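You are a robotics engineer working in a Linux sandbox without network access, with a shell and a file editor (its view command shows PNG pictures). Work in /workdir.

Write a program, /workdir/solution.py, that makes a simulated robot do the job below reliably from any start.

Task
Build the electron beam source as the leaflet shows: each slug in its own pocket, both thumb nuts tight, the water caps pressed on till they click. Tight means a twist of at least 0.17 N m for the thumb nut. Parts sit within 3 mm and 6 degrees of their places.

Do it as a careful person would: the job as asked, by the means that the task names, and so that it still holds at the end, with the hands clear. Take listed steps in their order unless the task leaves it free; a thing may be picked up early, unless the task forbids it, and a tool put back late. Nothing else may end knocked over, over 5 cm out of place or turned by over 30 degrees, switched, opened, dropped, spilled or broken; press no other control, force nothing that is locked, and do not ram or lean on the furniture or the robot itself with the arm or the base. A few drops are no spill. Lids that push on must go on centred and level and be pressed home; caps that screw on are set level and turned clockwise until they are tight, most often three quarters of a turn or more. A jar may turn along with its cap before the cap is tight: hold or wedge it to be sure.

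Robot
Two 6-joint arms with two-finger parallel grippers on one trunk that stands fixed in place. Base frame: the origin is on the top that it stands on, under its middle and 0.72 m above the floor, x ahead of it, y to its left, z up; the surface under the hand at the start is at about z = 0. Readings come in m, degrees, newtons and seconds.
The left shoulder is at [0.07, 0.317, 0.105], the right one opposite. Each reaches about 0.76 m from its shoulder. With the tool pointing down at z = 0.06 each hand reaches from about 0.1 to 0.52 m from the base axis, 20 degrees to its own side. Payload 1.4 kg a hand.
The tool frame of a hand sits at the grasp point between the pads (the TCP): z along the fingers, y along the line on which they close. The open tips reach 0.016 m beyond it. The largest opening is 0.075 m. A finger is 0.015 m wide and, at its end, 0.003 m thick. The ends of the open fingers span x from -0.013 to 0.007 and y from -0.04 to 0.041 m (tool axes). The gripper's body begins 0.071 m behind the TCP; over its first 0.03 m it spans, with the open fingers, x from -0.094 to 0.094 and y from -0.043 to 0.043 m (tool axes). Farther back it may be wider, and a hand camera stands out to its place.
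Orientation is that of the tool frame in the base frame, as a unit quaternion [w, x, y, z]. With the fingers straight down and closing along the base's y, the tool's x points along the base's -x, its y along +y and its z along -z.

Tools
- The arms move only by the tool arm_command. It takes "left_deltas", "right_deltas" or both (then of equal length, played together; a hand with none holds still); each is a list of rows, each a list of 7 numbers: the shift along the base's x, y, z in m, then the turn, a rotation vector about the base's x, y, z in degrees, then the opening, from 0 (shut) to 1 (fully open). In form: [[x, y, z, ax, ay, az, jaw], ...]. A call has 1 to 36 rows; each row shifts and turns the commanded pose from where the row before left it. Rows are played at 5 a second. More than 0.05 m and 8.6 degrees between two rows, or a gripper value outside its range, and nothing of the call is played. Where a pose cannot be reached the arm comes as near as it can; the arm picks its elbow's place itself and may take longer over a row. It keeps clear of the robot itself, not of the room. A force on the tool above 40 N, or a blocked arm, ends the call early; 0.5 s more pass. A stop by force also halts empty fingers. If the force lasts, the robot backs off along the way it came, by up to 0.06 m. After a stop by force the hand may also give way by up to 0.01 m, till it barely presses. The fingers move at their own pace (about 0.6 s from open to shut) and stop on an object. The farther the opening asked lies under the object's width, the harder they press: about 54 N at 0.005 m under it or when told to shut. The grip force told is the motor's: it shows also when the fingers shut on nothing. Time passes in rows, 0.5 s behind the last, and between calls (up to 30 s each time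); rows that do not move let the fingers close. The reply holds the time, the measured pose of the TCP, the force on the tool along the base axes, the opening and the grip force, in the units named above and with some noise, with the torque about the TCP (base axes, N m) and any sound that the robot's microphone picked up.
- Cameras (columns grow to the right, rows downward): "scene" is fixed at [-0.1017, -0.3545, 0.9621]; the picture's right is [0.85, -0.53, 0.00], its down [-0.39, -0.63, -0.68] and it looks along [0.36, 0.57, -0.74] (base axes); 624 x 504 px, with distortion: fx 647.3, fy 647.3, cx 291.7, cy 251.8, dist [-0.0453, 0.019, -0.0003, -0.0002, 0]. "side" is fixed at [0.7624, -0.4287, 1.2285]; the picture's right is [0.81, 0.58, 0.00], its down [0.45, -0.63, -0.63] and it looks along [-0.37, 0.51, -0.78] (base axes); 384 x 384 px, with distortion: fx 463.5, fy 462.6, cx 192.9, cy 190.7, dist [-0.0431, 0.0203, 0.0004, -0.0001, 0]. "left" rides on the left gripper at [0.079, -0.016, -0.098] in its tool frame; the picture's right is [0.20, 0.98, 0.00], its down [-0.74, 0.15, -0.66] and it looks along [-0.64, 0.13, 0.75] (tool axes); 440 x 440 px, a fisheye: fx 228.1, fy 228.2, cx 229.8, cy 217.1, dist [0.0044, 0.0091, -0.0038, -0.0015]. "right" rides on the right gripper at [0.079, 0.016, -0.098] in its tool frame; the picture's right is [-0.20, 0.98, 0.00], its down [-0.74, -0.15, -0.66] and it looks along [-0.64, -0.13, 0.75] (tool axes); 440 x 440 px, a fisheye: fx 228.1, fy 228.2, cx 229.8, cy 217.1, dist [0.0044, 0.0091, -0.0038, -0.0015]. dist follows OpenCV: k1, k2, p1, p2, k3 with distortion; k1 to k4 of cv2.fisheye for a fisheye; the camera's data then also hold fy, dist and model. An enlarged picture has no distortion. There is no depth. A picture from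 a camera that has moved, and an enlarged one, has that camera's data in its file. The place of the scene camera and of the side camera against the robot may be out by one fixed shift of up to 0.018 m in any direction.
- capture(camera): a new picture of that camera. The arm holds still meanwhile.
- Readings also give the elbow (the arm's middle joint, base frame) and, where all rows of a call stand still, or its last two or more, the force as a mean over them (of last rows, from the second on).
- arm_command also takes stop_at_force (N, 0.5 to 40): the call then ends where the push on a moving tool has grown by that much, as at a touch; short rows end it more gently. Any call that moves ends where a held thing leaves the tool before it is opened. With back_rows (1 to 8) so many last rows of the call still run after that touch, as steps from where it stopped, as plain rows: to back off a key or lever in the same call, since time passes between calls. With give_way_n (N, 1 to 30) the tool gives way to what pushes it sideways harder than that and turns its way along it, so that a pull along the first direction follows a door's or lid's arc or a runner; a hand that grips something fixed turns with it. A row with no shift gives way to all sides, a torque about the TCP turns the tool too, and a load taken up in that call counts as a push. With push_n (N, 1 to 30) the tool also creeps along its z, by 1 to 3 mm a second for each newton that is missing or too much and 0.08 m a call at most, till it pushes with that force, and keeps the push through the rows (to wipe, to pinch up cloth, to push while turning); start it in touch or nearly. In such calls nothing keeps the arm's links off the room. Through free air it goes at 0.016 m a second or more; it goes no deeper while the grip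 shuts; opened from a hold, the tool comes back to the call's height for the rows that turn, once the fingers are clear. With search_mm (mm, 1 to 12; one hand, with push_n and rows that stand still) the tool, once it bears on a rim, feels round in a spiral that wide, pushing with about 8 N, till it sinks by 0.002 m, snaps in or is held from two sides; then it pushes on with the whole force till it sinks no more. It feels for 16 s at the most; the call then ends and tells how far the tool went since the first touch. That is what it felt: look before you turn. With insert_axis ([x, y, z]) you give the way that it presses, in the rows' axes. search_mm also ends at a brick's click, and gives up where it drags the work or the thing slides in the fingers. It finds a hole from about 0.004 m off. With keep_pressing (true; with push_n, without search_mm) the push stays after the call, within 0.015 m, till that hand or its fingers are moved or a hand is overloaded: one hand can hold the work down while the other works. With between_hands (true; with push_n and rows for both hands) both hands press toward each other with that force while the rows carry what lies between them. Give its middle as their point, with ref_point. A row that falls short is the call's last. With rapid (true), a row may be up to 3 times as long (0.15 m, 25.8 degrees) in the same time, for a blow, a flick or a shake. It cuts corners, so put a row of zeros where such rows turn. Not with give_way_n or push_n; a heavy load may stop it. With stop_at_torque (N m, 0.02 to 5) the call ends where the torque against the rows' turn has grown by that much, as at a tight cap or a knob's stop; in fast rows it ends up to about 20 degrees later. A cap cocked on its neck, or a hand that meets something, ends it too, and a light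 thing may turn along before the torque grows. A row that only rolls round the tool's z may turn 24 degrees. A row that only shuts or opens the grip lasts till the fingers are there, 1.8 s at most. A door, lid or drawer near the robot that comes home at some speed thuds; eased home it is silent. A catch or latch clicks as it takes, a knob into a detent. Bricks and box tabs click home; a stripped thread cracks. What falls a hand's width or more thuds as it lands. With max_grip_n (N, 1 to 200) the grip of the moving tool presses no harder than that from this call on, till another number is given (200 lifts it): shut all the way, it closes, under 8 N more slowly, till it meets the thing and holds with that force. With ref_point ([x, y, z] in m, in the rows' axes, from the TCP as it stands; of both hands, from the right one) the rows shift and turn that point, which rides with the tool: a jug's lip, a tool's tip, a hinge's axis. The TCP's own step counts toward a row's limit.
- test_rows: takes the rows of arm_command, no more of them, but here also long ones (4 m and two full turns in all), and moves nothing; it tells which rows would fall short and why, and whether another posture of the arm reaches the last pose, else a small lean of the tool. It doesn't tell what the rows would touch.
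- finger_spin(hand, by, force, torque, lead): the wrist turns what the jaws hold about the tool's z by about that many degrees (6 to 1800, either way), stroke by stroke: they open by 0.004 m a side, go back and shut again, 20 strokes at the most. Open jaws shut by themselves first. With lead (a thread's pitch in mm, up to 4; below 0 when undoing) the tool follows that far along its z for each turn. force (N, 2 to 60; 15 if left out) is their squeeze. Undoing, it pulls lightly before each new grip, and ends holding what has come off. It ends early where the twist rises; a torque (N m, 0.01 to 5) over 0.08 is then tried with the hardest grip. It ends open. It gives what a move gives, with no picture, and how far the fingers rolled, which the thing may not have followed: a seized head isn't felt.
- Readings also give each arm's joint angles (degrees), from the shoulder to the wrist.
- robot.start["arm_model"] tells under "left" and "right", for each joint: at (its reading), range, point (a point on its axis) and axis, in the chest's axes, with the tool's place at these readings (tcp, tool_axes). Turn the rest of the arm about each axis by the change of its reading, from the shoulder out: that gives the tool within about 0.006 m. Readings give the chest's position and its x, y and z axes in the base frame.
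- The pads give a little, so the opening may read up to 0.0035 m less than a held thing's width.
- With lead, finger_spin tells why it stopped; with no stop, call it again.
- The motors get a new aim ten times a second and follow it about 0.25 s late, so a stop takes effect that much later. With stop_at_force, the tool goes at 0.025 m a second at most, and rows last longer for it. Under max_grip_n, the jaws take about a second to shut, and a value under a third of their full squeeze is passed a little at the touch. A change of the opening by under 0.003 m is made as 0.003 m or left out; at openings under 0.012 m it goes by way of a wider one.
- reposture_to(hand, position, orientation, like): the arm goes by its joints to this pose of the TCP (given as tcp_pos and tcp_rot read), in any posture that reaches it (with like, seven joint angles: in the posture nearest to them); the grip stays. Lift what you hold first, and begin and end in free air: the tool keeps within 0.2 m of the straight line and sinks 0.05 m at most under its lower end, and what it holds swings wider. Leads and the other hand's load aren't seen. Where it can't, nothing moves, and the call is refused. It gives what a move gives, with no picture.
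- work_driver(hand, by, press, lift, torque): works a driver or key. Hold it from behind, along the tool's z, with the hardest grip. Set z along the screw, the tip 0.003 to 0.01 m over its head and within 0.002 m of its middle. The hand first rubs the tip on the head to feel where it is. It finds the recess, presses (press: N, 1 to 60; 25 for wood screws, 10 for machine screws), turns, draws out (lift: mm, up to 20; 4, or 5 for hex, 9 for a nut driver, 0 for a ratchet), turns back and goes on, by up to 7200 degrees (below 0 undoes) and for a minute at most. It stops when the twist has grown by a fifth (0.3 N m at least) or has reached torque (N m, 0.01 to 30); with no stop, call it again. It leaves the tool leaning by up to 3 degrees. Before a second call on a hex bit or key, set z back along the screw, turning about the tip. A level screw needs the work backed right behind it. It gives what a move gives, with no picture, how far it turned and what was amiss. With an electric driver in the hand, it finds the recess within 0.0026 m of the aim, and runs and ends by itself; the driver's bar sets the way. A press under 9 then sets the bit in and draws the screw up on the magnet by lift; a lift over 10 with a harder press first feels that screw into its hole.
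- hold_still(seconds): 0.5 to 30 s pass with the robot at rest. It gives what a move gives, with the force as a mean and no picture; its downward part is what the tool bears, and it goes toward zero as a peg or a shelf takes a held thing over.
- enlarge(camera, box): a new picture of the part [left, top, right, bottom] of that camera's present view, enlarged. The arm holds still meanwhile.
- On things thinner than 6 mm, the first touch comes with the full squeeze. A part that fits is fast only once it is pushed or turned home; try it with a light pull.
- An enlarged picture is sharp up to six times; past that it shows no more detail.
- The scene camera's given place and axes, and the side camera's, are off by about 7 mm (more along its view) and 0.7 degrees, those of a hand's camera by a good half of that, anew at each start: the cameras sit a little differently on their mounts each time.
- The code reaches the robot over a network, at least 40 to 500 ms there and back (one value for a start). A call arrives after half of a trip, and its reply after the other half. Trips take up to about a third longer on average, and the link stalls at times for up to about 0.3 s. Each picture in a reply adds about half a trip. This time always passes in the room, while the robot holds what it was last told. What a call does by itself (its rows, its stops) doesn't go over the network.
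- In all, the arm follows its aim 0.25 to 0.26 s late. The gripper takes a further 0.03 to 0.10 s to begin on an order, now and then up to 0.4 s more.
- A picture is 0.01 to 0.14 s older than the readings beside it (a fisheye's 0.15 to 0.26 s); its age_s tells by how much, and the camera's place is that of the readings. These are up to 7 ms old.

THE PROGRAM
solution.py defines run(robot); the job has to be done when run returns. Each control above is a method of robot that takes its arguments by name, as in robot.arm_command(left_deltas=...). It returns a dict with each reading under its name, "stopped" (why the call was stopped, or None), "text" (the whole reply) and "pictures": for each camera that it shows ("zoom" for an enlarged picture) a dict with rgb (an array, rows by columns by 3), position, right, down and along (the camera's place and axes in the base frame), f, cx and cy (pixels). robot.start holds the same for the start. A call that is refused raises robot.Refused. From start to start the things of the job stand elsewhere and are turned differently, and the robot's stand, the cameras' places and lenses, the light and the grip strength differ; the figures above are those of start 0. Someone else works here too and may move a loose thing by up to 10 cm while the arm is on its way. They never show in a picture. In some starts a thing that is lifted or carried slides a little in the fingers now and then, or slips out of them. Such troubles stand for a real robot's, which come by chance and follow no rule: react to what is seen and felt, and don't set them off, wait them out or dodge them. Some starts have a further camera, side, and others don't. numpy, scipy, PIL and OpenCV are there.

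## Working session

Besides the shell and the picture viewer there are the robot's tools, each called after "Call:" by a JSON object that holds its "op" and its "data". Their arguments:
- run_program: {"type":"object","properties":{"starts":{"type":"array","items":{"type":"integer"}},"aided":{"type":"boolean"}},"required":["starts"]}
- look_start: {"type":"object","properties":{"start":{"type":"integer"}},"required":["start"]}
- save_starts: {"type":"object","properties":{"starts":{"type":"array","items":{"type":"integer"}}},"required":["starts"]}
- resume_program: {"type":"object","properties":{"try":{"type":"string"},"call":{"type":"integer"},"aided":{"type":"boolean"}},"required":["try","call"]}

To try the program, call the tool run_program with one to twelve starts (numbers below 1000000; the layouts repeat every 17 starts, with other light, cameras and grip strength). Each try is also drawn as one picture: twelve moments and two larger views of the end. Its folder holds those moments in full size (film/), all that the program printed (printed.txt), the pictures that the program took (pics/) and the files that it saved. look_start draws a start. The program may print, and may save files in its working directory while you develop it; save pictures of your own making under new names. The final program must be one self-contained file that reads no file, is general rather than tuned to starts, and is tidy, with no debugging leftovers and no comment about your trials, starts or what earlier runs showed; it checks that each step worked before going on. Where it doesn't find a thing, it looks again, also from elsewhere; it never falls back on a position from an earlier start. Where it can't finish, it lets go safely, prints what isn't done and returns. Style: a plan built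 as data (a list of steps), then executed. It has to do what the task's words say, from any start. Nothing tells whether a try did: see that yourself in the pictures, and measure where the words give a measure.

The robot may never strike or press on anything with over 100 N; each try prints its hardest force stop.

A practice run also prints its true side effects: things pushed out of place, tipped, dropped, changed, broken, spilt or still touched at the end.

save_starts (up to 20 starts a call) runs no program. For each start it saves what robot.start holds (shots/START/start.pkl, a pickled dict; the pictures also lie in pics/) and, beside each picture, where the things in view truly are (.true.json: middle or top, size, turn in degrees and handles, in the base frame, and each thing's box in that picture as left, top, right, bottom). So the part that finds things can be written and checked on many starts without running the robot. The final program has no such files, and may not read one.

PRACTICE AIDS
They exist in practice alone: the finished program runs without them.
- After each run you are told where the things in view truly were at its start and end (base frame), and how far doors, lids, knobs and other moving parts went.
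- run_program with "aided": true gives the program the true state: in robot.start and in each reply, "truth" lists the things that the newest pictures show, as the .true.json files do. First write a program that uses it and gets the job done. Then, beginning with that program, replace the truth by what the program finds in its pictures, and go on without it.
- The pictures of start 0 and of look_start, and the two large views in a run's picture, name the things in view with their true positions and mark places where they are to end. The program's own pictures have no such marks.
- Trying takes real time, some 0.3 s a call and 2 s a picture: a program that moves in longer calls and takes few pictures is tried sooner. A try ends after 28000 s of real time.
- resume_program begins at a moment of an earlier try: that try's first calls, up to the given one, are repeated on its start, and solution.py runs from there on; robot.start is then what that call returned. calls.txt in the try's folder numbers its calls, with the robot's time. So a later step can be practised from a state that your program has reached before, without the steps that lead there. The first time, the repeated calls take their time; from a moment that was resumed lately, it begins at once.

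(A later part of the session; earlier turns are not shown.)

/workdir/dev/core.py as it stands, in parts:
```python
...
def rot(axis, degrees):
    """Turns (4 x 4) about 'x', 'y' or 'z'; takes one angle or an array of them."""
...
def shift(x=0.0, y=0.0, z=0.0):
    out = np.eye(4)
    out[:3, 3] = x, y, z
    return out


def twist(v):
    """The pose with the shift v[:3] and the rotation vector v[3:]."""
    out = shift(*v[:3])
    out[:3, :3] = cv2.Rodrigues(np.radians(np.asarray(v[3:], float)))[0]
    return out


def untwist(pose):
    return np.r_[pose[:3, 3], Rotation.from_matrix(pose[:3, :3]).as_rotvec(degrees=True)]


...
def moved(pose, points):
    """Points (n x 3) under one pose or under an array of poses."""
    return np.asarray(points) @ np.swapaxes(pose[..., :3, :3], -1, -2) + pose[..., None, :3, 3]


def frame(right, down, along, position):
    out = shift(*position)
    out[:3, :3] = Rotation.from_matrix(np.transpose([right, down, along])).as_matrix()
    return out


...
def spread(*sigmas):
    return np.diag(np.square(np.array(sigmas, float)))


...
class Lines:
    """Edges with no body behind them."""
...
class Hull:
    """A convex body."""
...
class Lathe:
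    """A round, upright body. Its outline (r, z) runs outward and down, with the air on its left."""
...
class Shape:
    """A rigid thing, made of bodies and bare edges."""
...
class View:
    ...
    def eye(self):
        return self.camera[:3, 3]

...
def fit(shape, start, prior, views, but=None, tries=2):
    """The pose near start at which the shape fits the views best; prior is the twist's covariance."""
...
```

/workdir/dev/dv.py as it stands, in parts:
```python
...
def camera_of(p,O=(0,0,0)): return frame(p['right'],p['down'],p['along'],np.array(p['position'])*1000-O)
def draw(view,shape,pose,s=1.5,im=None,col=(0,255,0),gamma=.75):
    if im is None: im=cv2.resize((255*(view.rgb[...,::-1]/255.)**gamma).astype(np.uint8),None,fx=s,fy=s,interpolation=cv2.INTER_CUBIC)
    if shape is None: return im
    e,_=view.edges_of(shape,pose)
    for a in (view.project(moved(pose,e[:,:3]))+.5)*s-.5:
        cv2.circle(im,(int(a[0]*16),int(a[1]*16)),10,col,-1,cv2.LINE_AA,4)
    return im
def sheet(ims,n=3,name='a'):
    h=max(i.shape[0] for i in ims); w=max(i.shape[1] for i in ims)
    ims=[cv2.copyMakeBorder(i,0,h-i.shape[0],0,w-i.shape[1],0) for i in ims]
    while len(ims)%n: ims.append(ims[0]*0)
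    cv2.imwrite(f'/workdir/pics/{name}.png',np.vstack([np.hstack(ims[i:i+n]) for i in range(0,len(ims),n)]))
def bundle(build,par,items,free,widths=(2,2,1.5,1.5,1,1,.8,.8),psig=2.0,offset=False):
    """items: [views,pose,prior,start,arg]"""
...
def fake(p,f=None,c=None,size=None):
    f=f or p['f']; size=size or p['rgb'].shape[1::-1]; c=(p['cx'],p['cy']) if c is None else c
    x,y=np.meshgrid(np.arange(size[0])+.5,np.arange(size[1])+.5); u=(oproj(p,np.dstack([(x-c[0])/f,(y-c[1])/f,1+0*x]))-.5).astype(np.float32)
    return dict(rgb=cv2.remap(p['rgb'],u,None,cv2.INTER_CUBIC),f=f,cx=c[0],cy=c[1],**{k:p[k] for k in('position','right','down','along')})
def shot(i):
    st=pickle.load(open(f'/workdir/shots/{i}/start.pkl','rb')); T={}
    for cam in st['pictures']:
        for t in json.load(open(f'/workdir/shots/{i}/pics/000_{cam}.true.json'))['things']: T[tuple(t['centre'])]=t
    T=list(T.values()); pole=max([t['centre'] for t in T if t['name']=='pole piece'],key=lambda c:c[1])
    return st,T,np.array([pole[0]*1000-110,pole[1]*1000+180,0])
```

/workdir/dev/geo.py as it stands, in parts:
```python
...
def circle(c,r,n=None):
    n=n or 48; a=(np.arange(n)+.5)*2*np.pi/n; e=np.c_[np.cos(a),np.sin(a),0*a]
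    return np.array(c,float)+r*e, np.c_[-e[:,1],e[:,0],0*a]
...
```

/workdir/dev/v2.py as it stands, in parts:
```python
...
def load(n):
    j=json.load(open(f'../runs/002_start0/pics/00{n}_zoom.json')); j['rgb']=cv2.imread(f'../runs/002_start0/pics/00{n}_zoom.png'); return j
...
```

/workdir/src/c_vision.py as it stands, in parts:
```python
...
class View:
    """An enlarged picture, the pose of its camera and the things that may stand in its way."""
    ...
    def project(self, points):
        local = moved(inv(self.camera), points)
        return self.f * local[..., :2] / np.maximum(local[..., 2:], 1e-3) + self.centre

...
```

View /workdir/pics/a.png

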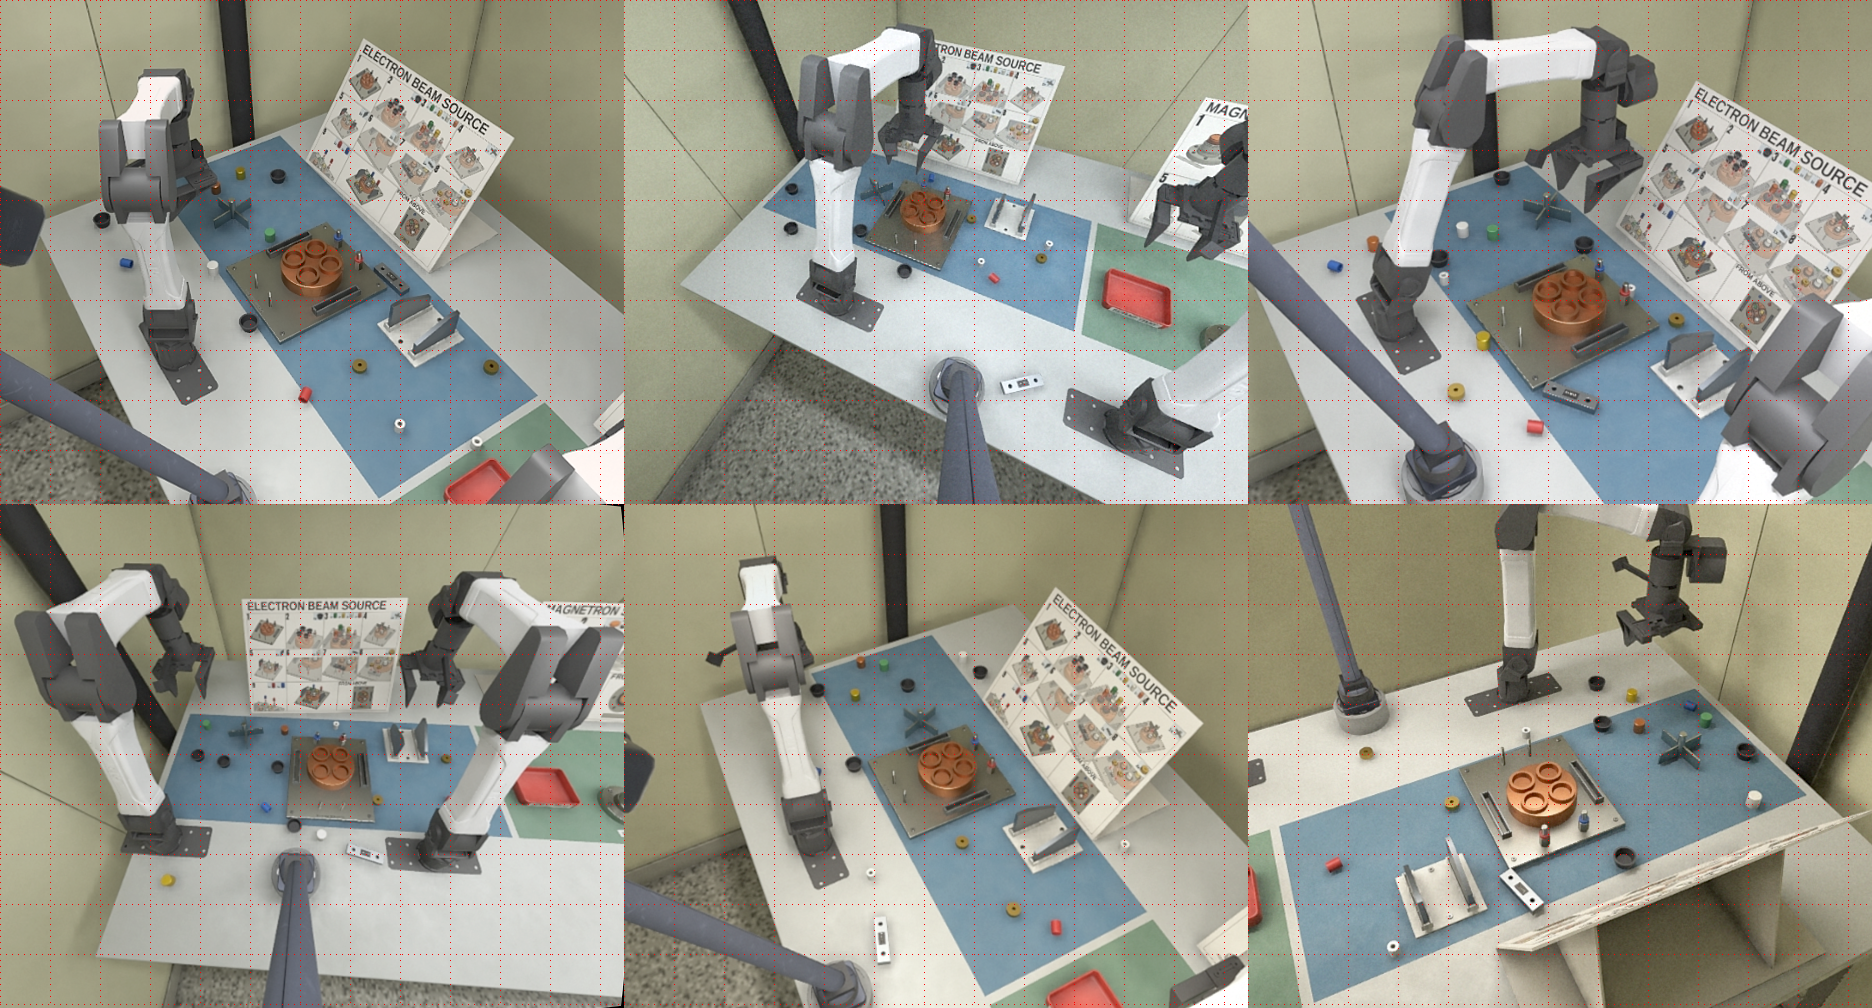

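```bash
cd /workdir/dev; cat > lf.py <<'E'
from dv import *
from scipy.optimize import least_squares
S=pickle.load(open('sc.pkl','rb'))
def build(g,a=None):
    g=type('g',(),g); P=lambda y,s:(s*np.sin(np.radians(g.lean)),y,g.z0+s*np.cos(np.radians(g.lean)))
    L=[[P(g.W,0),P(g.W,g.H),P(-g.W,g.H),P(-g.W,0),P(g.W,0)]]
    return Shape(Lines(*L[:1],pitch=8.1),Hull([np.add(P(y,s),(d,0,0)) for y in(g.W,-g.W) for s in(0,g.H) for d in(0,3)],None))
C={0:[(363,39),(514,138),(431,271),(307,159)],11:[(242,95),(408,93),(390,207),(249,209)],14:[(431,83),(579,217),(470,334),(357,193)]}
V={k:View(*S[k,'scene'][:2]) for k in C}
def f(x):
    P=lambda y,s:(s*np.sin(np.radians(x[0])),y,s*np.cos(np.radians(x[0]))); X=[P(x[1],x[2]),P(-x[1],x[2]),P(-x[1],0),P(x[1],0)]
    return np.concatenate([(V[k].project(moved(shift(x[3+3*i],x[4+3*i])@rot('z',x[5+3*i]),X))-C[k]).ravel() for i,k in enumerate(C)])
s=least_squares(f,[25,205,305]+[200,0,0]*3); print(s.x,s.fun)
par=dict(lean=s.x[0],W=s.x[1],H=s.x[2],z0=0)
items=[[[V[k]],shift(s.x[3+3*i],s.x[4+3*i])@rot('z',s.x[5+3*i]),spread(20,20,.01,.01,.01,5),0,0] for i,k in enumerate(C)]
for it in items: it[3]=it[1]
par=bundle(build,par,items,list(par),psig=5)
v=V[0]; T=items[0][1]
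p=json.load(open('../runs/002_start0/pics/001_zoom.json')); p['rgb']=cv2.imread('../runs/002_start0/pics/001_zoom.png')[...,::-1].copy(); z=View(p,v.camera)
y,t=np.meshgrid(np.arange(230,-230,-.4),np.arange(330,-20,-.4)); a=np.radians(par['lean'])
im=cv2.remap(p['rgb'][...,::-1].copy(),z.project(moved(T,np.dstack([t*np.sin(a),y,par['z0']+t*np.cos(a)]))).astype(np.float32),None,cv2.INTER_CUBIC)
for k in range(-200,201,50): im[::5,int((230-k)/.4)]=(0,0,255)
for k in range(0,301,50): im[int((330-k)/.4),::5]=(0,0,255)
cv2.imwrite('../pics/a.png',im)
E
python lf.py
```

```text
[ 29.78 212.48 298.27 210.25  99.79   2.81 224.81  20.03   3.71 200.36 -42.59   0.64] [ 0.3  -1.19  0.95  0.04 -0.41  0.52 -1.12 -0.12 -0.33  0.75  0.01  1.34 -1.9  -0.4   2.28 -0.68 -0.68 -1.1   0.06  0.51 -0.08 -0.11  0.77  0.51]
score 0.946 off [0. 0.] lean=29.93(0.17) W=210.42(0.47) H=300.29(0.73) z0=5.13(1.71)
```

View /workdir/pics/a.png

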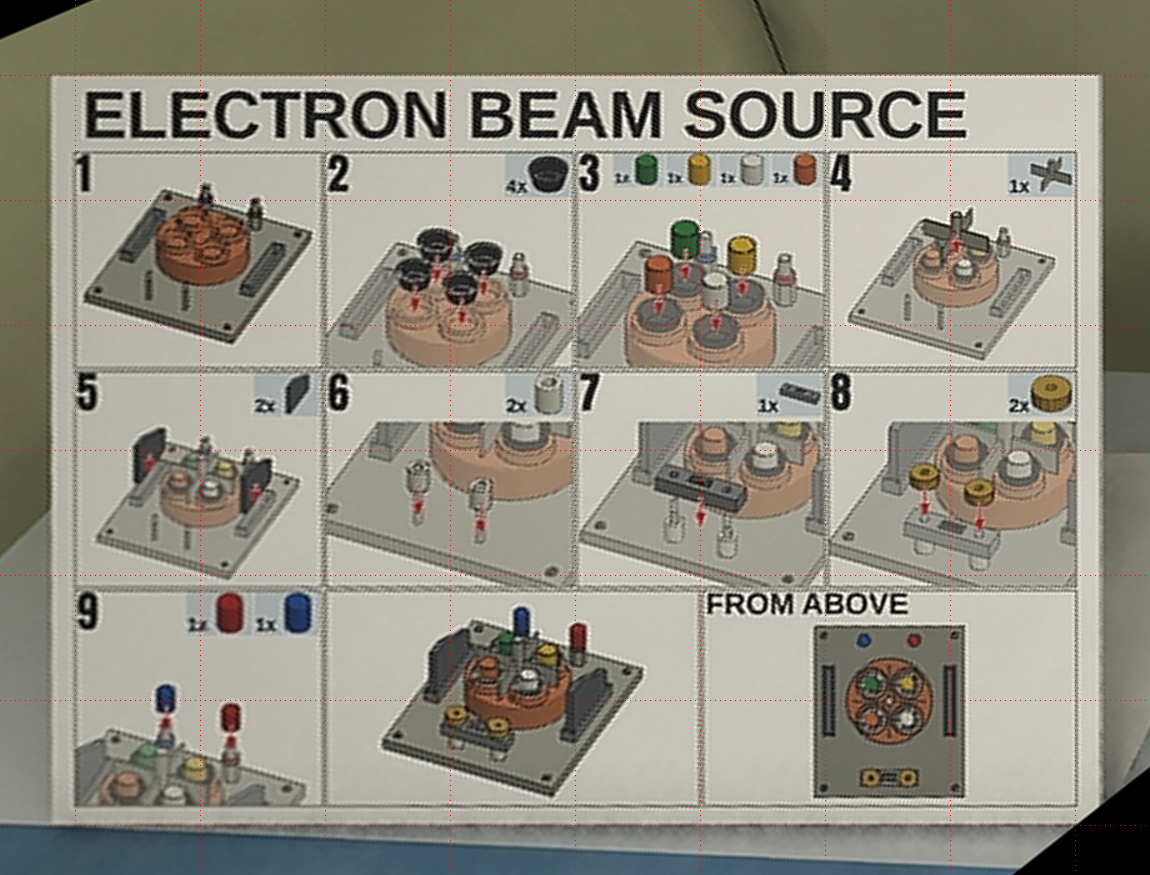

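```bash
cd /workdir/dev; cat > ok.py <<'E'
from dv import *
S=pickle.load(open('sc.pkl','rb')); ims=[]
for key in ((0,'side'),(14,'side'),(12,'side'),(15,'side'),(11,'scene'),(9,'scene')):
    p,C,O=S[key]; v=View(p,C); s=600/p['rgb'].shape[1]; im=draw(v,None,None,s)
    for y in range(-1000,-399,100):
        for x in range(-300,301,100):
            u=(v.project(np.array([[x,y,0.]]))[0]+.5)*s; cv2.circle(im,tuple(int(a) for a in u),2,(0,255,255) if x else (0,0,255),-1)
    ims.append(im)
for i in (0,14,4):
    st,T,O=shot(i); ims.append(cv2.resize(st['pictures']['right']['rgb'][...,::-1],(600,600)))
sheet(ims)
E
python ok.py
```

```text
(no output)
```

View /workdir/pics/a.png

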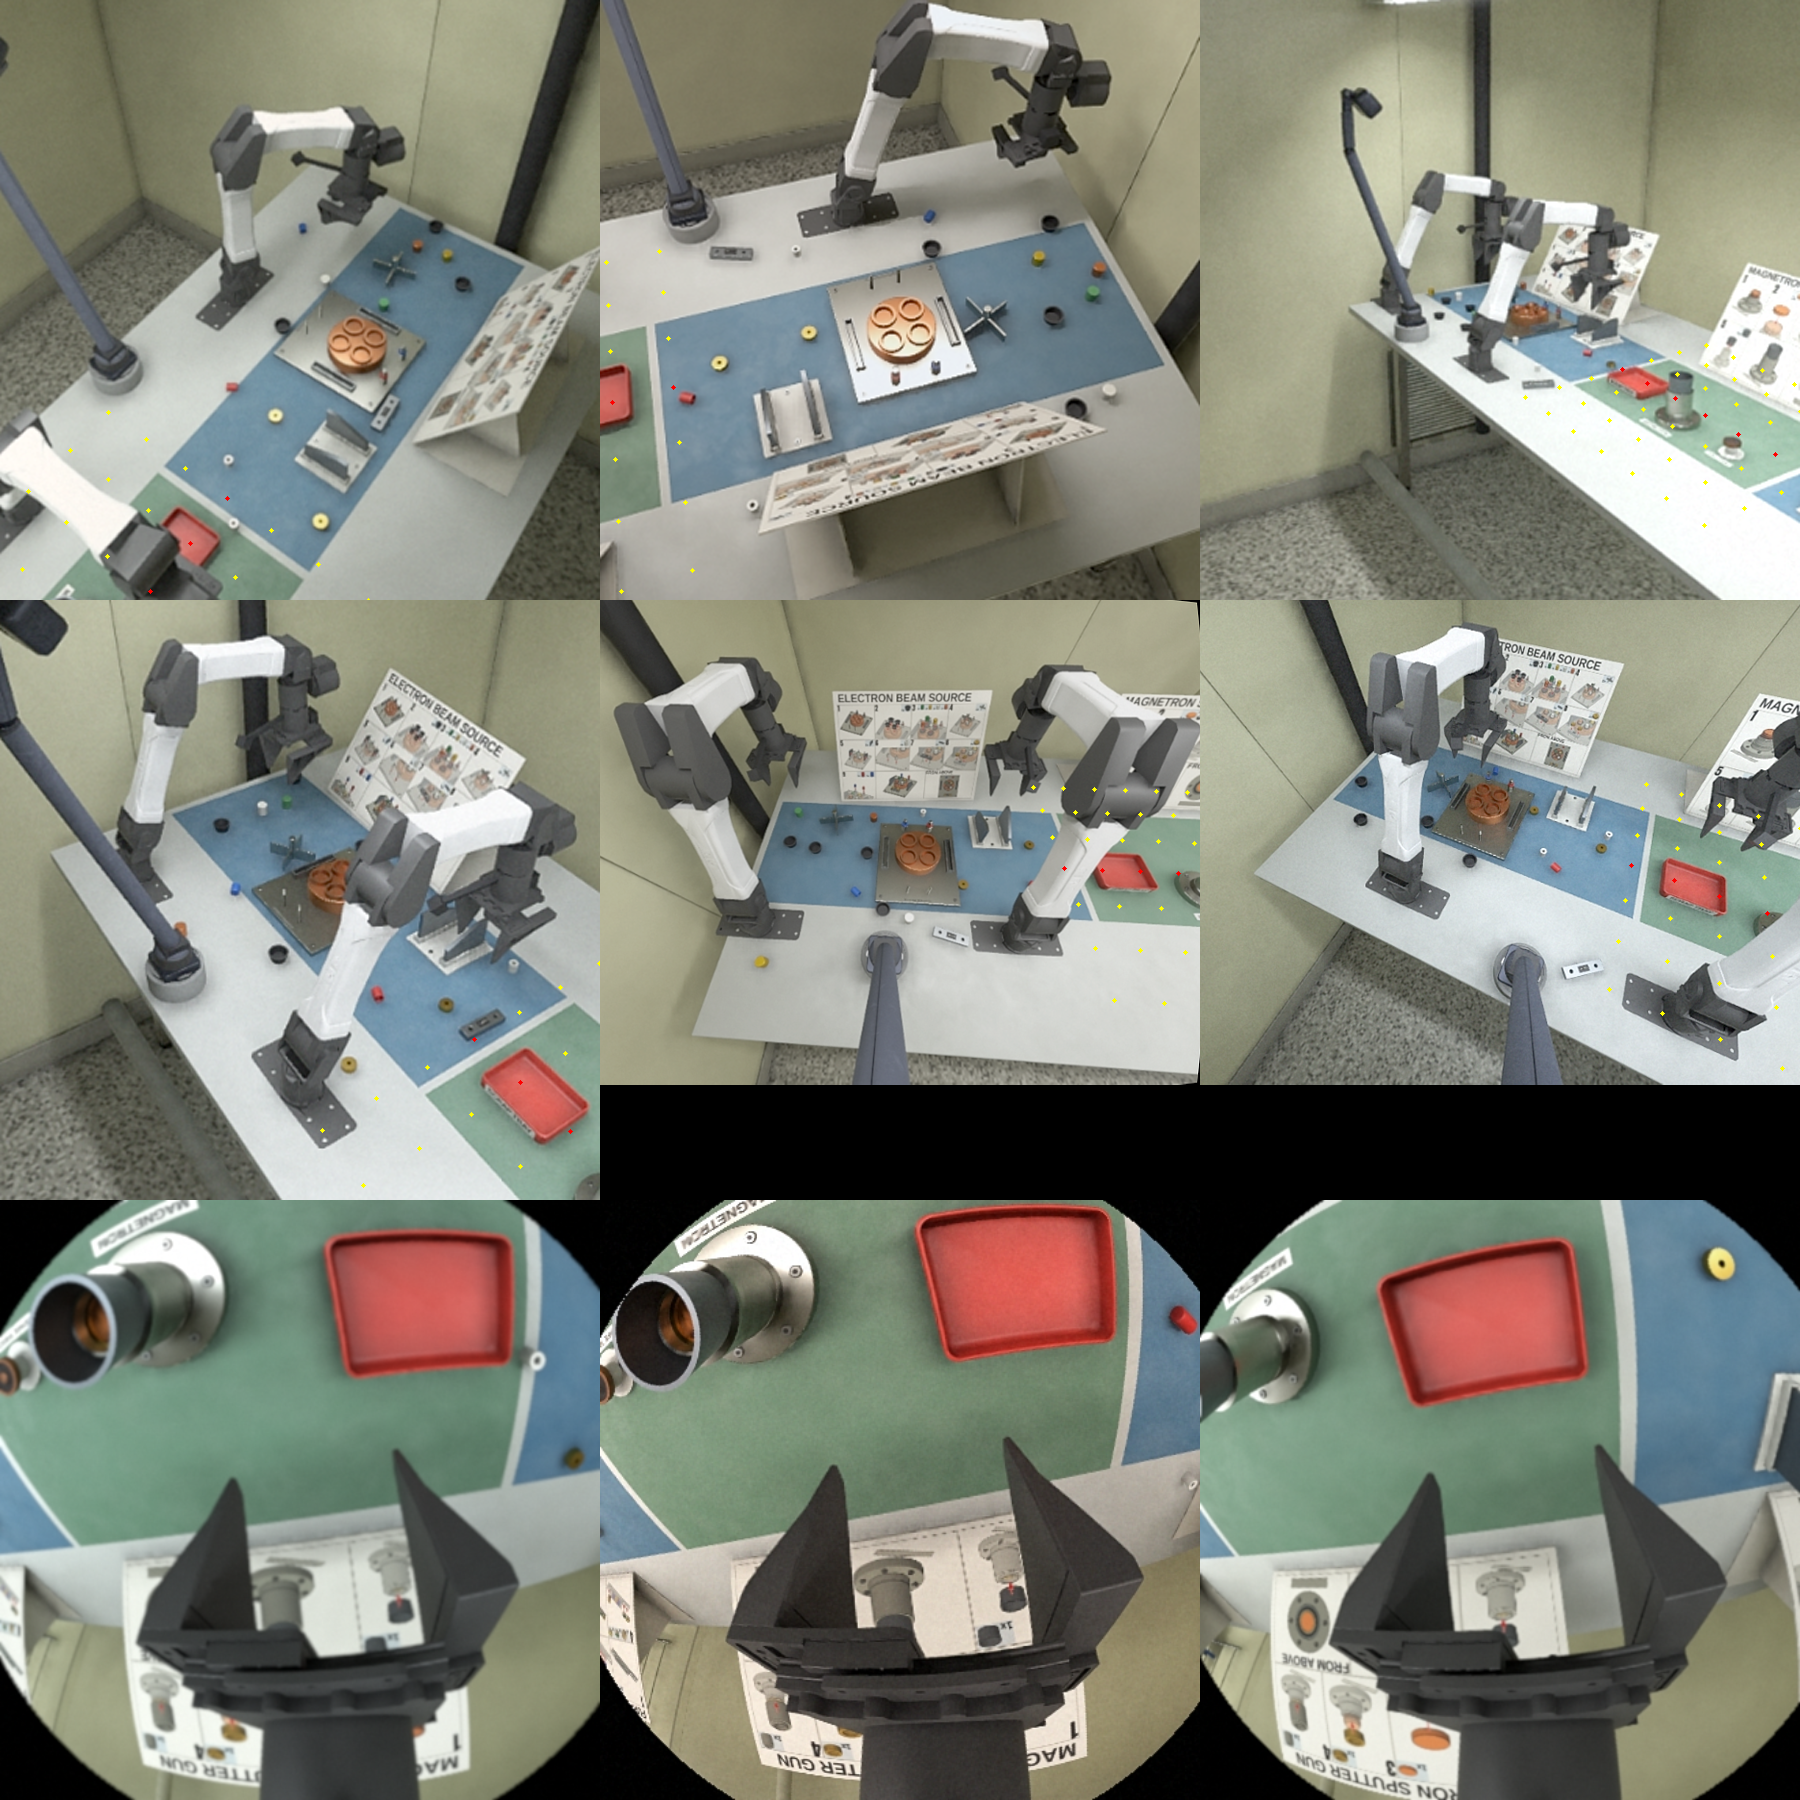

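```bash
cd /workdir/dev; cat > pt2.py <<'E'
from dv import *
D,F=pickle.load(open('../runs/006_start0/d.pkl','rb')); S=pickle.load(open('sc.pkl','rb'))
def G(g): return type('g',(),g)
def pole(g,a):
    g=G(g); return Shape(Hull([(x,y,z) for y in(-g.t,g.t) for x,z in((-g.L,12),(-g.L,g.H),(g.k,g.H),(g.L,g.h),(g.L,12))],2.03))
def cap(g,a): g=G(g); return Shape(Lathe([(0,g.h),(g.rt,g.h),(g.r,g.h1),(g.r,0),(g.rb,0),(g.rb,g.d),(0,g.d)],pitch=.81))
p=json.load(open('../runs/002_start0/pics/009_zoom.json')); p['rgb']=cv2.imread('../runs/002_start0/pics/009_zoom.png')[...,::-1].copy(); z=View(p,S[0,'scene'][1])
ims=[]
for y in(-184,-254):
    x,t=np.meshgrid(np.arange(30,190,.25),np.arange(90,-20,-.25))
    im=cv2.remap(p['rgb'][...,::-1].copy(),z.project(np.dstack([x,0*x+y,t])).astype(np.float32),None,cv2.INTER_CUBIC)
    for k in range(30,190,10): im[::5,(k-30)*4]=(0,0,255) if k!=110 else (0,255,255)
    for k in range(0,90,10): im[(90-k)*4,::5]=(0,0,255)
    ims.append(im)
x,y=np.meshgrid(np.arange(30,190,.25),np.arange(-140,-290,-.25))
im=cv2.remap(p['rgb'][...,::-1].copy(),z.project(np.dstack([x,y,0*x+5])).astype(np.float32),None,cv2.INTER_CUBIC)
for k in range(30,190,10): im[::5,(k-30)*4]=(0,0,255) if k!=110 else (0,255,255)
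for k in range(0,150,10): im[k*4,::5]=(0,0,255)
ims.append(im)
par=dict(h=23,rt=6.5,r=8,h1=21.5,rb=5,d=17); items=[]
for i in (37,38,40):
    p=D[i]['z']; v=View(p,camera_of(p)); fs=[fit(cap(par,0),shift(207,107,8)@rot('z',a)@rot('y',90)@shift(0,0,-11.5),spread(3,8,8,10,2,.1),[v]) for a in range(0,360,30)]
    print([round(f.score,2) for f in fs]); f=max(fs,key=lambda f:f.score); items.append([[v],f.pose,spread(10,10,10,3,1.5,.1),f.pose,0])
par=bundle(cap,par,items,['h','rt','h1','rb'],widths=(4,3,3,2,2,1.5,1.5,1,1,1))
for it in items: ims.append(draw(it[0][0],cap(par,0),it[1],1.4)); print(it[1][:3,2:].T)
sheet(ims)
E
python pt2.py
```

```text
[0.67, 0.65, 0.74, 0.35, 0.37, 0.39, 0.72, 0.72, 0.72, 0.34, 0.38, 0.36]
[0.56, 0.58, 0.54, 0.31, 0.32, 0.32, 0.51, 0.52, 0.39, 0.35, 0.33, 0.32]
[0.36, 0.64, 0.31, 0.35, 0.57, 0.41, 0.47, 0.51, 0.58, 0.39, 0.43, 0.37]
score 0.691 off [ 0. -0.] h=21.86(0.08) rt=5.63(0.12) h1=20.41(0.08) rb=5.53(0.08)
[[  0.83   0.56  -0.03]
 [198.42  94.91  12.75]]
[[  0.82   0.57   0.02]
 [193.38 101.14  19.16]]
[[  0.82   0.57   0.02]
 [203.76 101.11  25.57]]
```

View /workdir/pics/a.png

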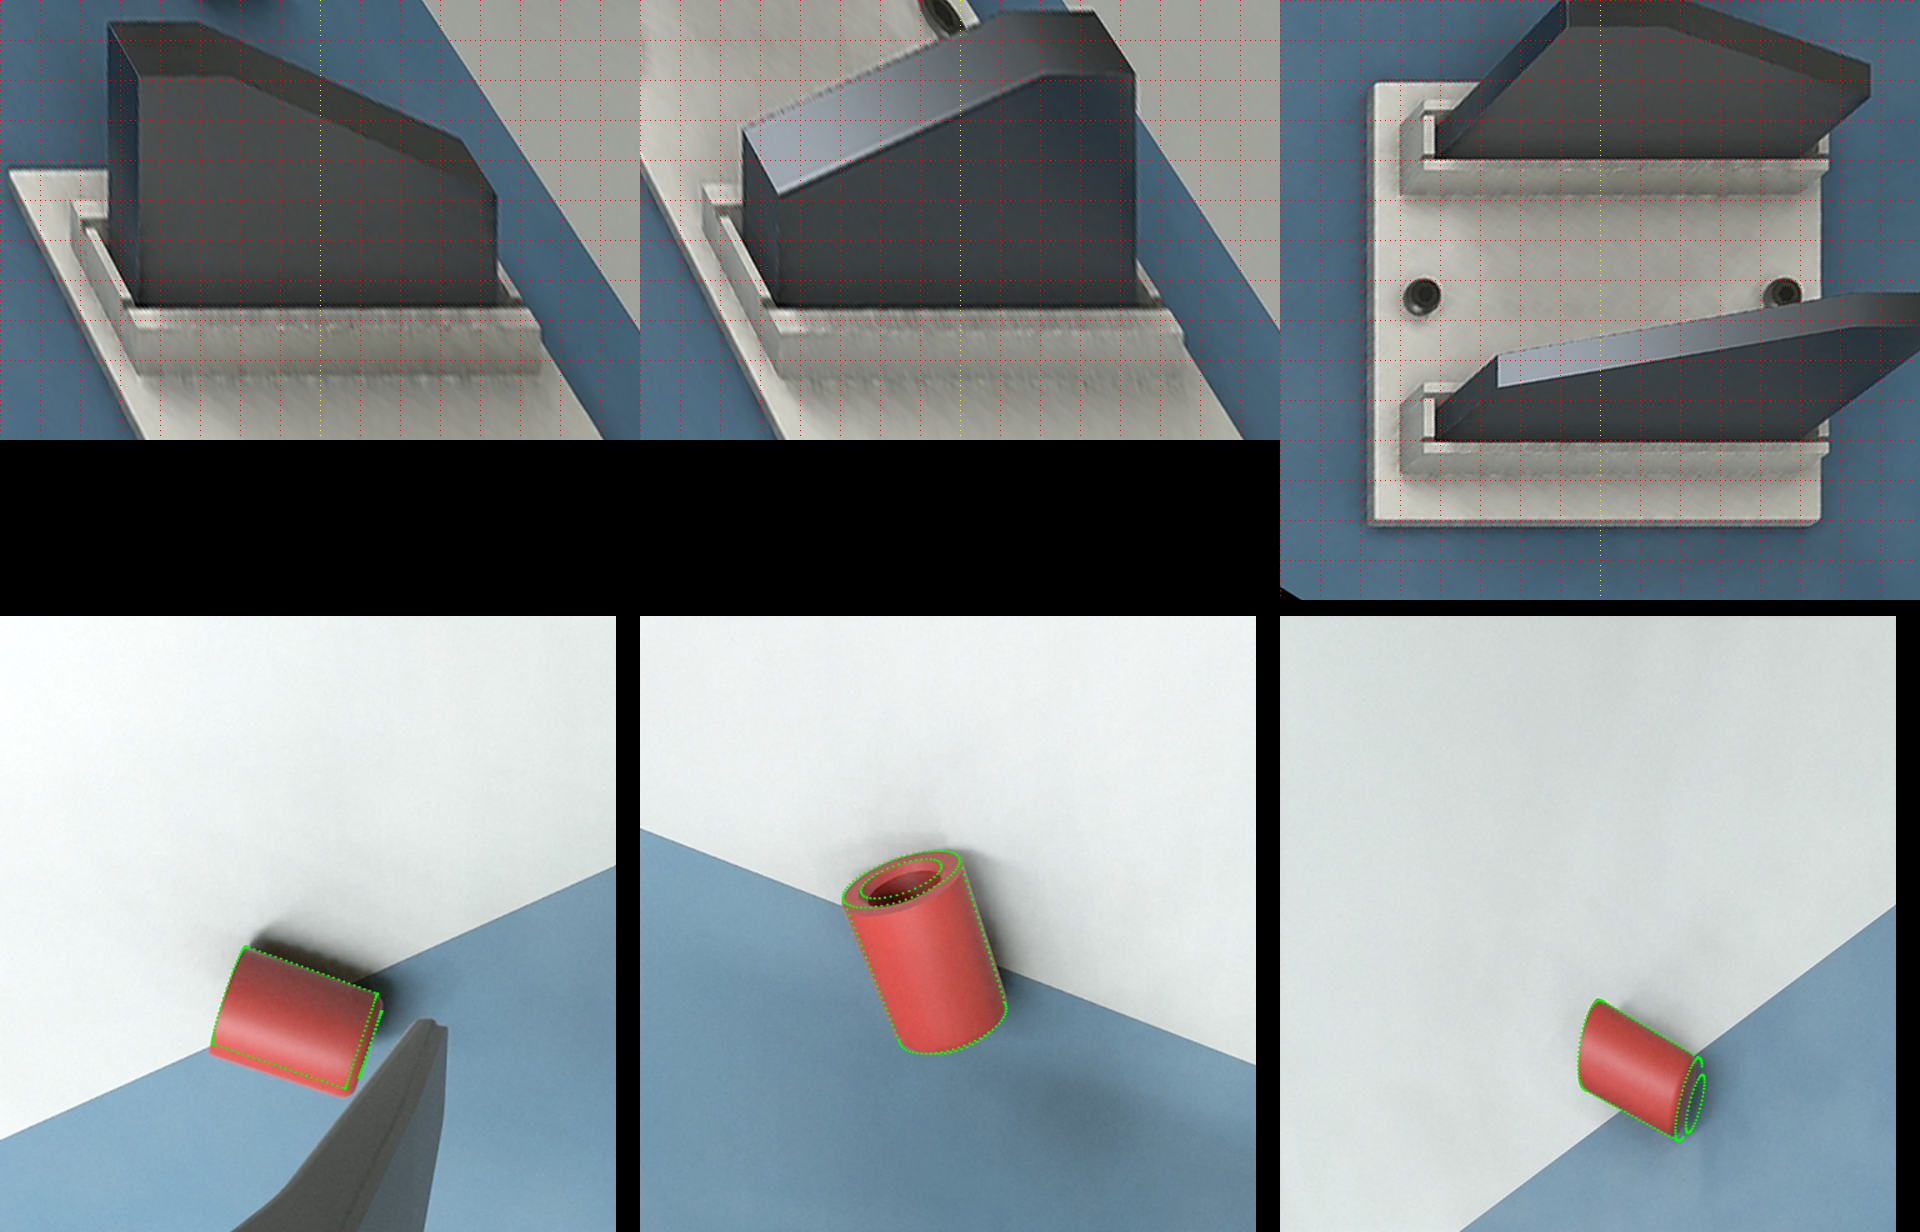

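```bash
cd /workdir/dev; cat > fg1.py <<'E'
from dv import *
ML=frame([.2027,.9792,0],[-.7376,.1527,-.6577],[-.644,.1333,.7533],(78.1,-15.2,-97.5))
MIR=np.diag([1.,-1,1,1]); FL=np.diag([-1.,1,1,1])
P0=dict(to=(5,2.7,14),ko=(5.5,6.8,-12),co=(5,24,-48),tf=(-5,0,15),fk=(-14,0,8),fb=(-88,2,-56),ti=(6,0,14.5),ki=(6.5,0,-10),bi=(6.5,3,-58))
par={f'{k}{s}{a}':float(v) for k,p in P0.items() for s in 'np' for a,v in zip('xyz',p)}
class Bare(Shape):
    def __init__(s,*p): s.pieces=p; s.bodies=[]; s.bounds=[]
def build(g,w):
    L=[]
    for s,sg in(('n',-1),('p',1)):
        P=lambda k:(g[k+s+'x'],sg*(w/2+g[k+s+'y']),g[k+s+'z'])
        L+=[[P('to'),P('ko'),P('co')]]
        if s=='p': L+=[[P('to'),P('tf'),P('fk'),P('fb')]]
        elif w>50: L+=[[P('to'),P('tf'),P('fk'),P('fb')]]
        elif w<28: L+=[[P('to'),P('ti'),P('ki'),P('bi')]]
    return Bare(Lines(*L,pitch=1.03))
def mirrored(p):
    p=dict(p); p['rgb']=p['rgb'][:,::-1].copy(); p['cx']=p['rgb'].shape[1]-p['cx']; return p
if __name__=='__main__':
    D,F=pickle.load(open('../runs/006_start0/d.pkl','rb'))
    ims=[]
    for i,w in((0,75),(2,37.5),(4,9.3)):
        v=View(F[i]['z'],ML@twist([-1.4,-.2,0,0,-.6,-.3])); ims.append(draw(v,build(par,w),np.eye(4)))
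    for i,c in((1,'left'),(1,'right'),(4,'right')):
        p=fake(shot(i)[0]['pictures'][c],412,(220,140)); p=mirrored(p) if c=='right' else p
        v=View(p,ML); ims.append(draw(v,build(par,75),np.eye(4)))
    sheet(ims)
E
python fg1.py
```

```text
(no output)
```

View /workdir/pics/a.png

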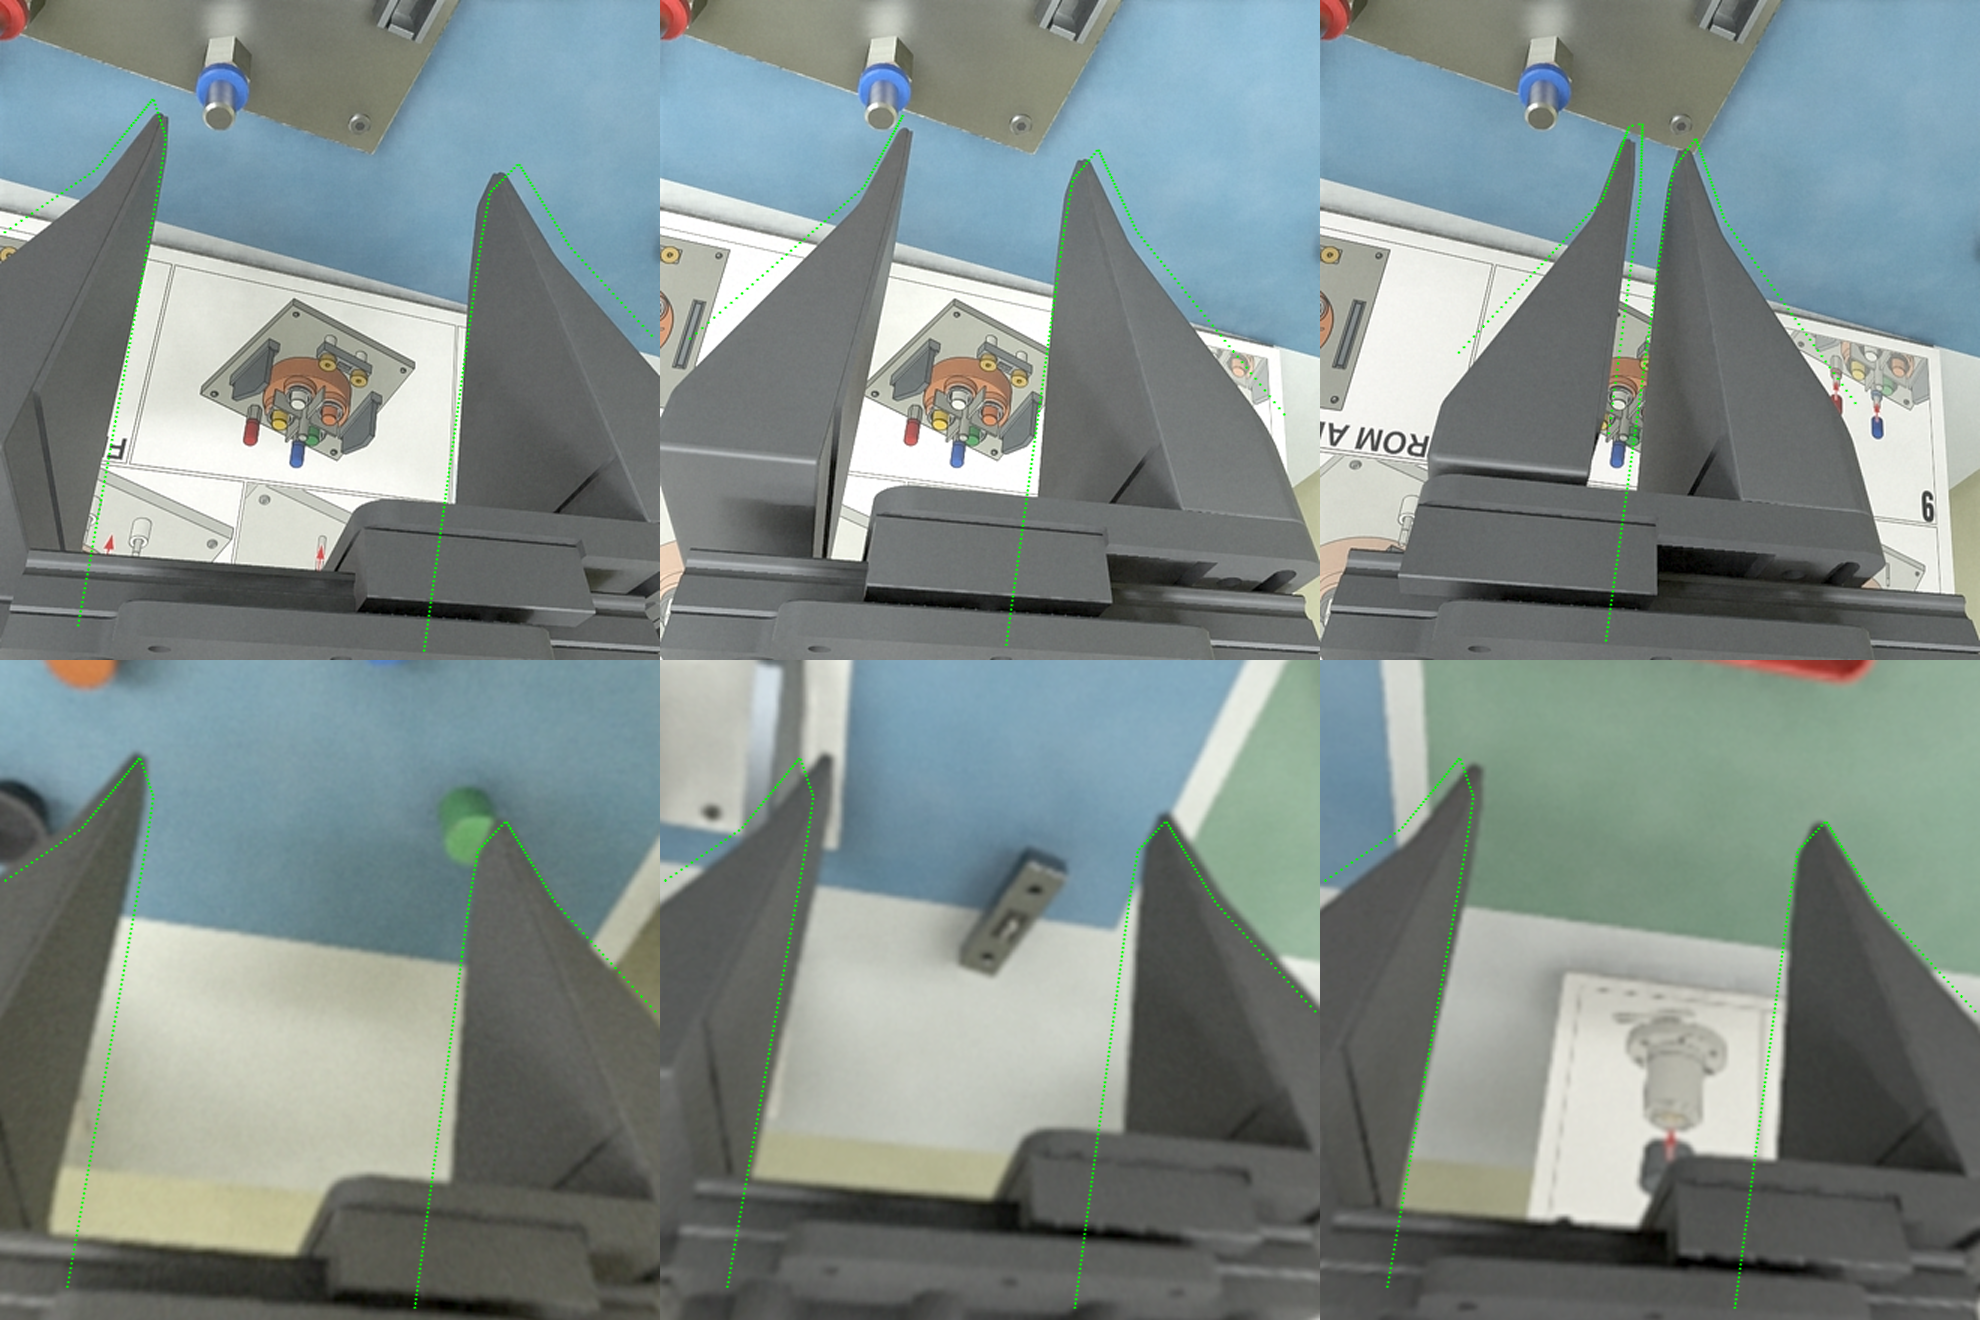

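```bash
cd /workdir/dev; cat > fg2.py <<'E'
from fg1 import *
from scipy.optimize import least_squares
D,F=pickle.load(open('../runs/006_start0/d.pkl','rb'))
M0=ML@twist([-1.42,-.2,-.17,.1,-.66,-.29]); v=View(F[0]['z'],M0)
W={0:75.1,2:37.8,4:9.5,5:0}
pts=dict(ton=[(0,151,110),(2,233,125),(4,294,136)],top=[(0,489,170),(2,415,157),(4,358,148)],kon=[(0,95,182),(2,192,202),(4,264,215),(5,293,220)],kop=[(0,537,247),(2,452,237),(4,386,225),(5,360,222)],
 con=[(2,12,378),(4,119,400),(5,165,400)],cop=[(2,587,412),(4,494,400),(5,464,393)],tfp=[(0,474,170),(2,404,157),(4,347,147)],tfn=[(0,162,114),(2,243,128)],fkp=[(0,461,205),(2,395,190),(4,338,180)],fkn=[(0,158,165),(2,241,165)],
 fbp=[(0,442,470),(2,367,465),(4,309,455)],fbn=[(0,101,440),(2,184,455)])
par={}
for k,L in pts.items():
    s=1 if k[-1]=='p' else -1
    f=lambda x:np.r_[np.concatenate([v.project(np.array([[x[0],s*(W[i]/2+x[1]),x[2]]]))[0]-(np.array([a,b])+.5)/1.45+.5 for i,a,b in L]),(x[1]-(1.5 if k[:2]=='fb' else 0))*(3 if 'f' in k else 0)]
    r=least_squares(f,[0,0,0.]); print(k,r.x,np.abs(r.fun).max().round(1)); par.update({k+a:b for a,b in zip('xyz',r.x)})
def build(g,w):
    L=[]
    for s,sg in(('n',-1),('p',1)):
        P=lambda k:(g[k+s+'x'],sg*(w/2+g[k+s+'y']),g[k+s+'z'])
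        L+=[[P('tf'),P('to'),P('ko'),P('co')]]
        if s=='p' or w>35: L+=[[P('tf'),P('fk'),P('fb')]]
    return Bare(Lines(*L,pitch=1.03))
vs=[]
for i,w in enumerate((75,52.7,37.7,22.7,9.5)): a=View(F[i]['z'],M0); a.arg=w; vs.append(a)
items=[[vs,np.eye(4),spread(3,3,3,.4,.4,.4),np.eye(4),0]]
free=list(par); par=bundle(build,par,items,free,widths=(3,2,2,1.5,1,1),psig=1.5)
S=build(par,75); pr=spread(3,3,3,.5,.5,.5)
for i in range(17):
    for c in('left','right'):
        p=fake(shot(i)[0]['pictures'][c],412,(220,140)); p=mirrored(p) if c=='right' else p
        a=View(p,ML); f=fit(S,np.eye(4),pr,[a],tries=3); print(round(f.score,2),end=' ')
        if f.score>.6: items.append([[a],f.pose,pr*.05,np.eye(4),75])
for it in items: it[2]=pr
par=bundle(build,par,items,free,widths=(2,1.5,1.5,1,1,1),psig=1.5)
X=np.array([untwist(it[1]) for it in items[1:]]); print(X.mean(0),X.std(0),untwist(items[0][1]))
json.dump(par,open('finger.json','w'))
sheet([draw(vs[i],build(par,vs[i].arg),items[0][1]) for i in(0,2,4)]+[draw(it[0][0],build(par,75),it[1]) for it in items[3:6]])
E
python fg2.py
```

```text
ton [-0.97  2.86 17.49] 0.4
top [-1.56  3.1  18.04] 0.4
kon [ -0.25   7.16 -11.35] 2.9
kop [ 0.04  7.11 -9.58] 1.5
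con [  4.8   23.07 -55.78] 3.6
cop [  7.74  18.04 -51.39] 1.5
tfp [-2.63  0.32 18.84] 1.2
tfn [-0.89  0.26 16.81] 0.9
fkp [-11.88   0.29  16.97] 1.8
fkn [-10.94  -0.13  13.39] 4.6
fbp [-53.19   1.87 -32.44] 1.7
fbn [-55.96   1.7  -33.14] 2.1
score 0.936 off [-0. -0.] tonx=0.64(0.63) tony=3.14(0.47) tonz=18.51(0.83) topx=0.76(0.66) topy=2.70(0.50) topz=17.62(0.83) konx=0.93(0.60) kony=8.19(0.45) konz=-10.98(0.68) kopx=1.32(0.66) kopy=7.91(0.51) kopz=-10.13(0.76) conx=2.18(0.73) cony=25.65(0.76) conz=-54.84(1.41) copx=3.57(0.76) copy=23.14(0.82) copz=-49.71(1.42) tfpx=-1.20(0.73) tfpy=0.43(0.50) tfpz=18.64(0.90) tfnx=-0.67(0.80) tfny=0.79(0.47) tfnz=17.29(1.06) fkpx=-12.23(0.66) fkpy=-0.26(0.46) fkpz=15.47(0.73) fknx=-13.20(0.94) fkny=0.33(0.46) fknz=12.68(0.97) fbpx=-53.10(1.12) fbpy=2.34(0.51) fbpz=-32.49(1.24) fbnx=-55.21(1.22) fbny=2.29(0.50) fbnz=-33.80(1.28)
0.89 0.89 0.81 0.88 0.88 0.9 0.87 0.86 0.51 0.92 0.82 0.91 0.85 0.91 0.87 0.92 0.76 0.91 0.79 0.93 0.93 0.91 0.88 0.92 0.8 0.89 0.8 0.91 0.9 0.88 0.86 0.9 0.79 0.91 score 0.888 off [ 0. -0.] tonx=2.00(0.40) tony=2.48(0.34) tonz=18.28(0.50) topx=2.75(0.43) topy=3.12(0.38) topz=17.19(0.54) konx=2.52(0.41) kony=7.51(0.34) konz=-10.82(0.44) kopx=2.68(0.43) kopy=8.25(0.38) kopz=-10.47(0.48) conx=2.64(0.49) cony=25.71(0.69) conz=-54.81(1.39) copx=2.94(0.51) copy=24.18(0.75) copz=-49.28(1.40) tfpx=0.41(0.49) tfpy=1.41(0.41) tfpz=18.60(0.64) tfnx=0.12(0.54) tfny=0.14(0.35) tfnz=18.91(0.72) fkpx=-9.92(0.41) fkpy=0.41(0.36) fkpz=15.47(0.46) fknx=-13.50(0.50) fkny=-0.29(0.34) fknz=11.81(0.55) fbpx=-51.77(1.04) fbpy=2.39(0.37) fbpz=-33.62(1.18) fbnx=-54.56(1.09) fbny=2.18(0.36) fbnz=-34.38(1.19)
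[ 1.62  0.76 -0.23 -0.01  0.01 -0.03] [3.62 2.33 3.26 0.33 0.24 0.33] [-3.44 -0.33  2.05  0.63 -0.34  0.32]
```

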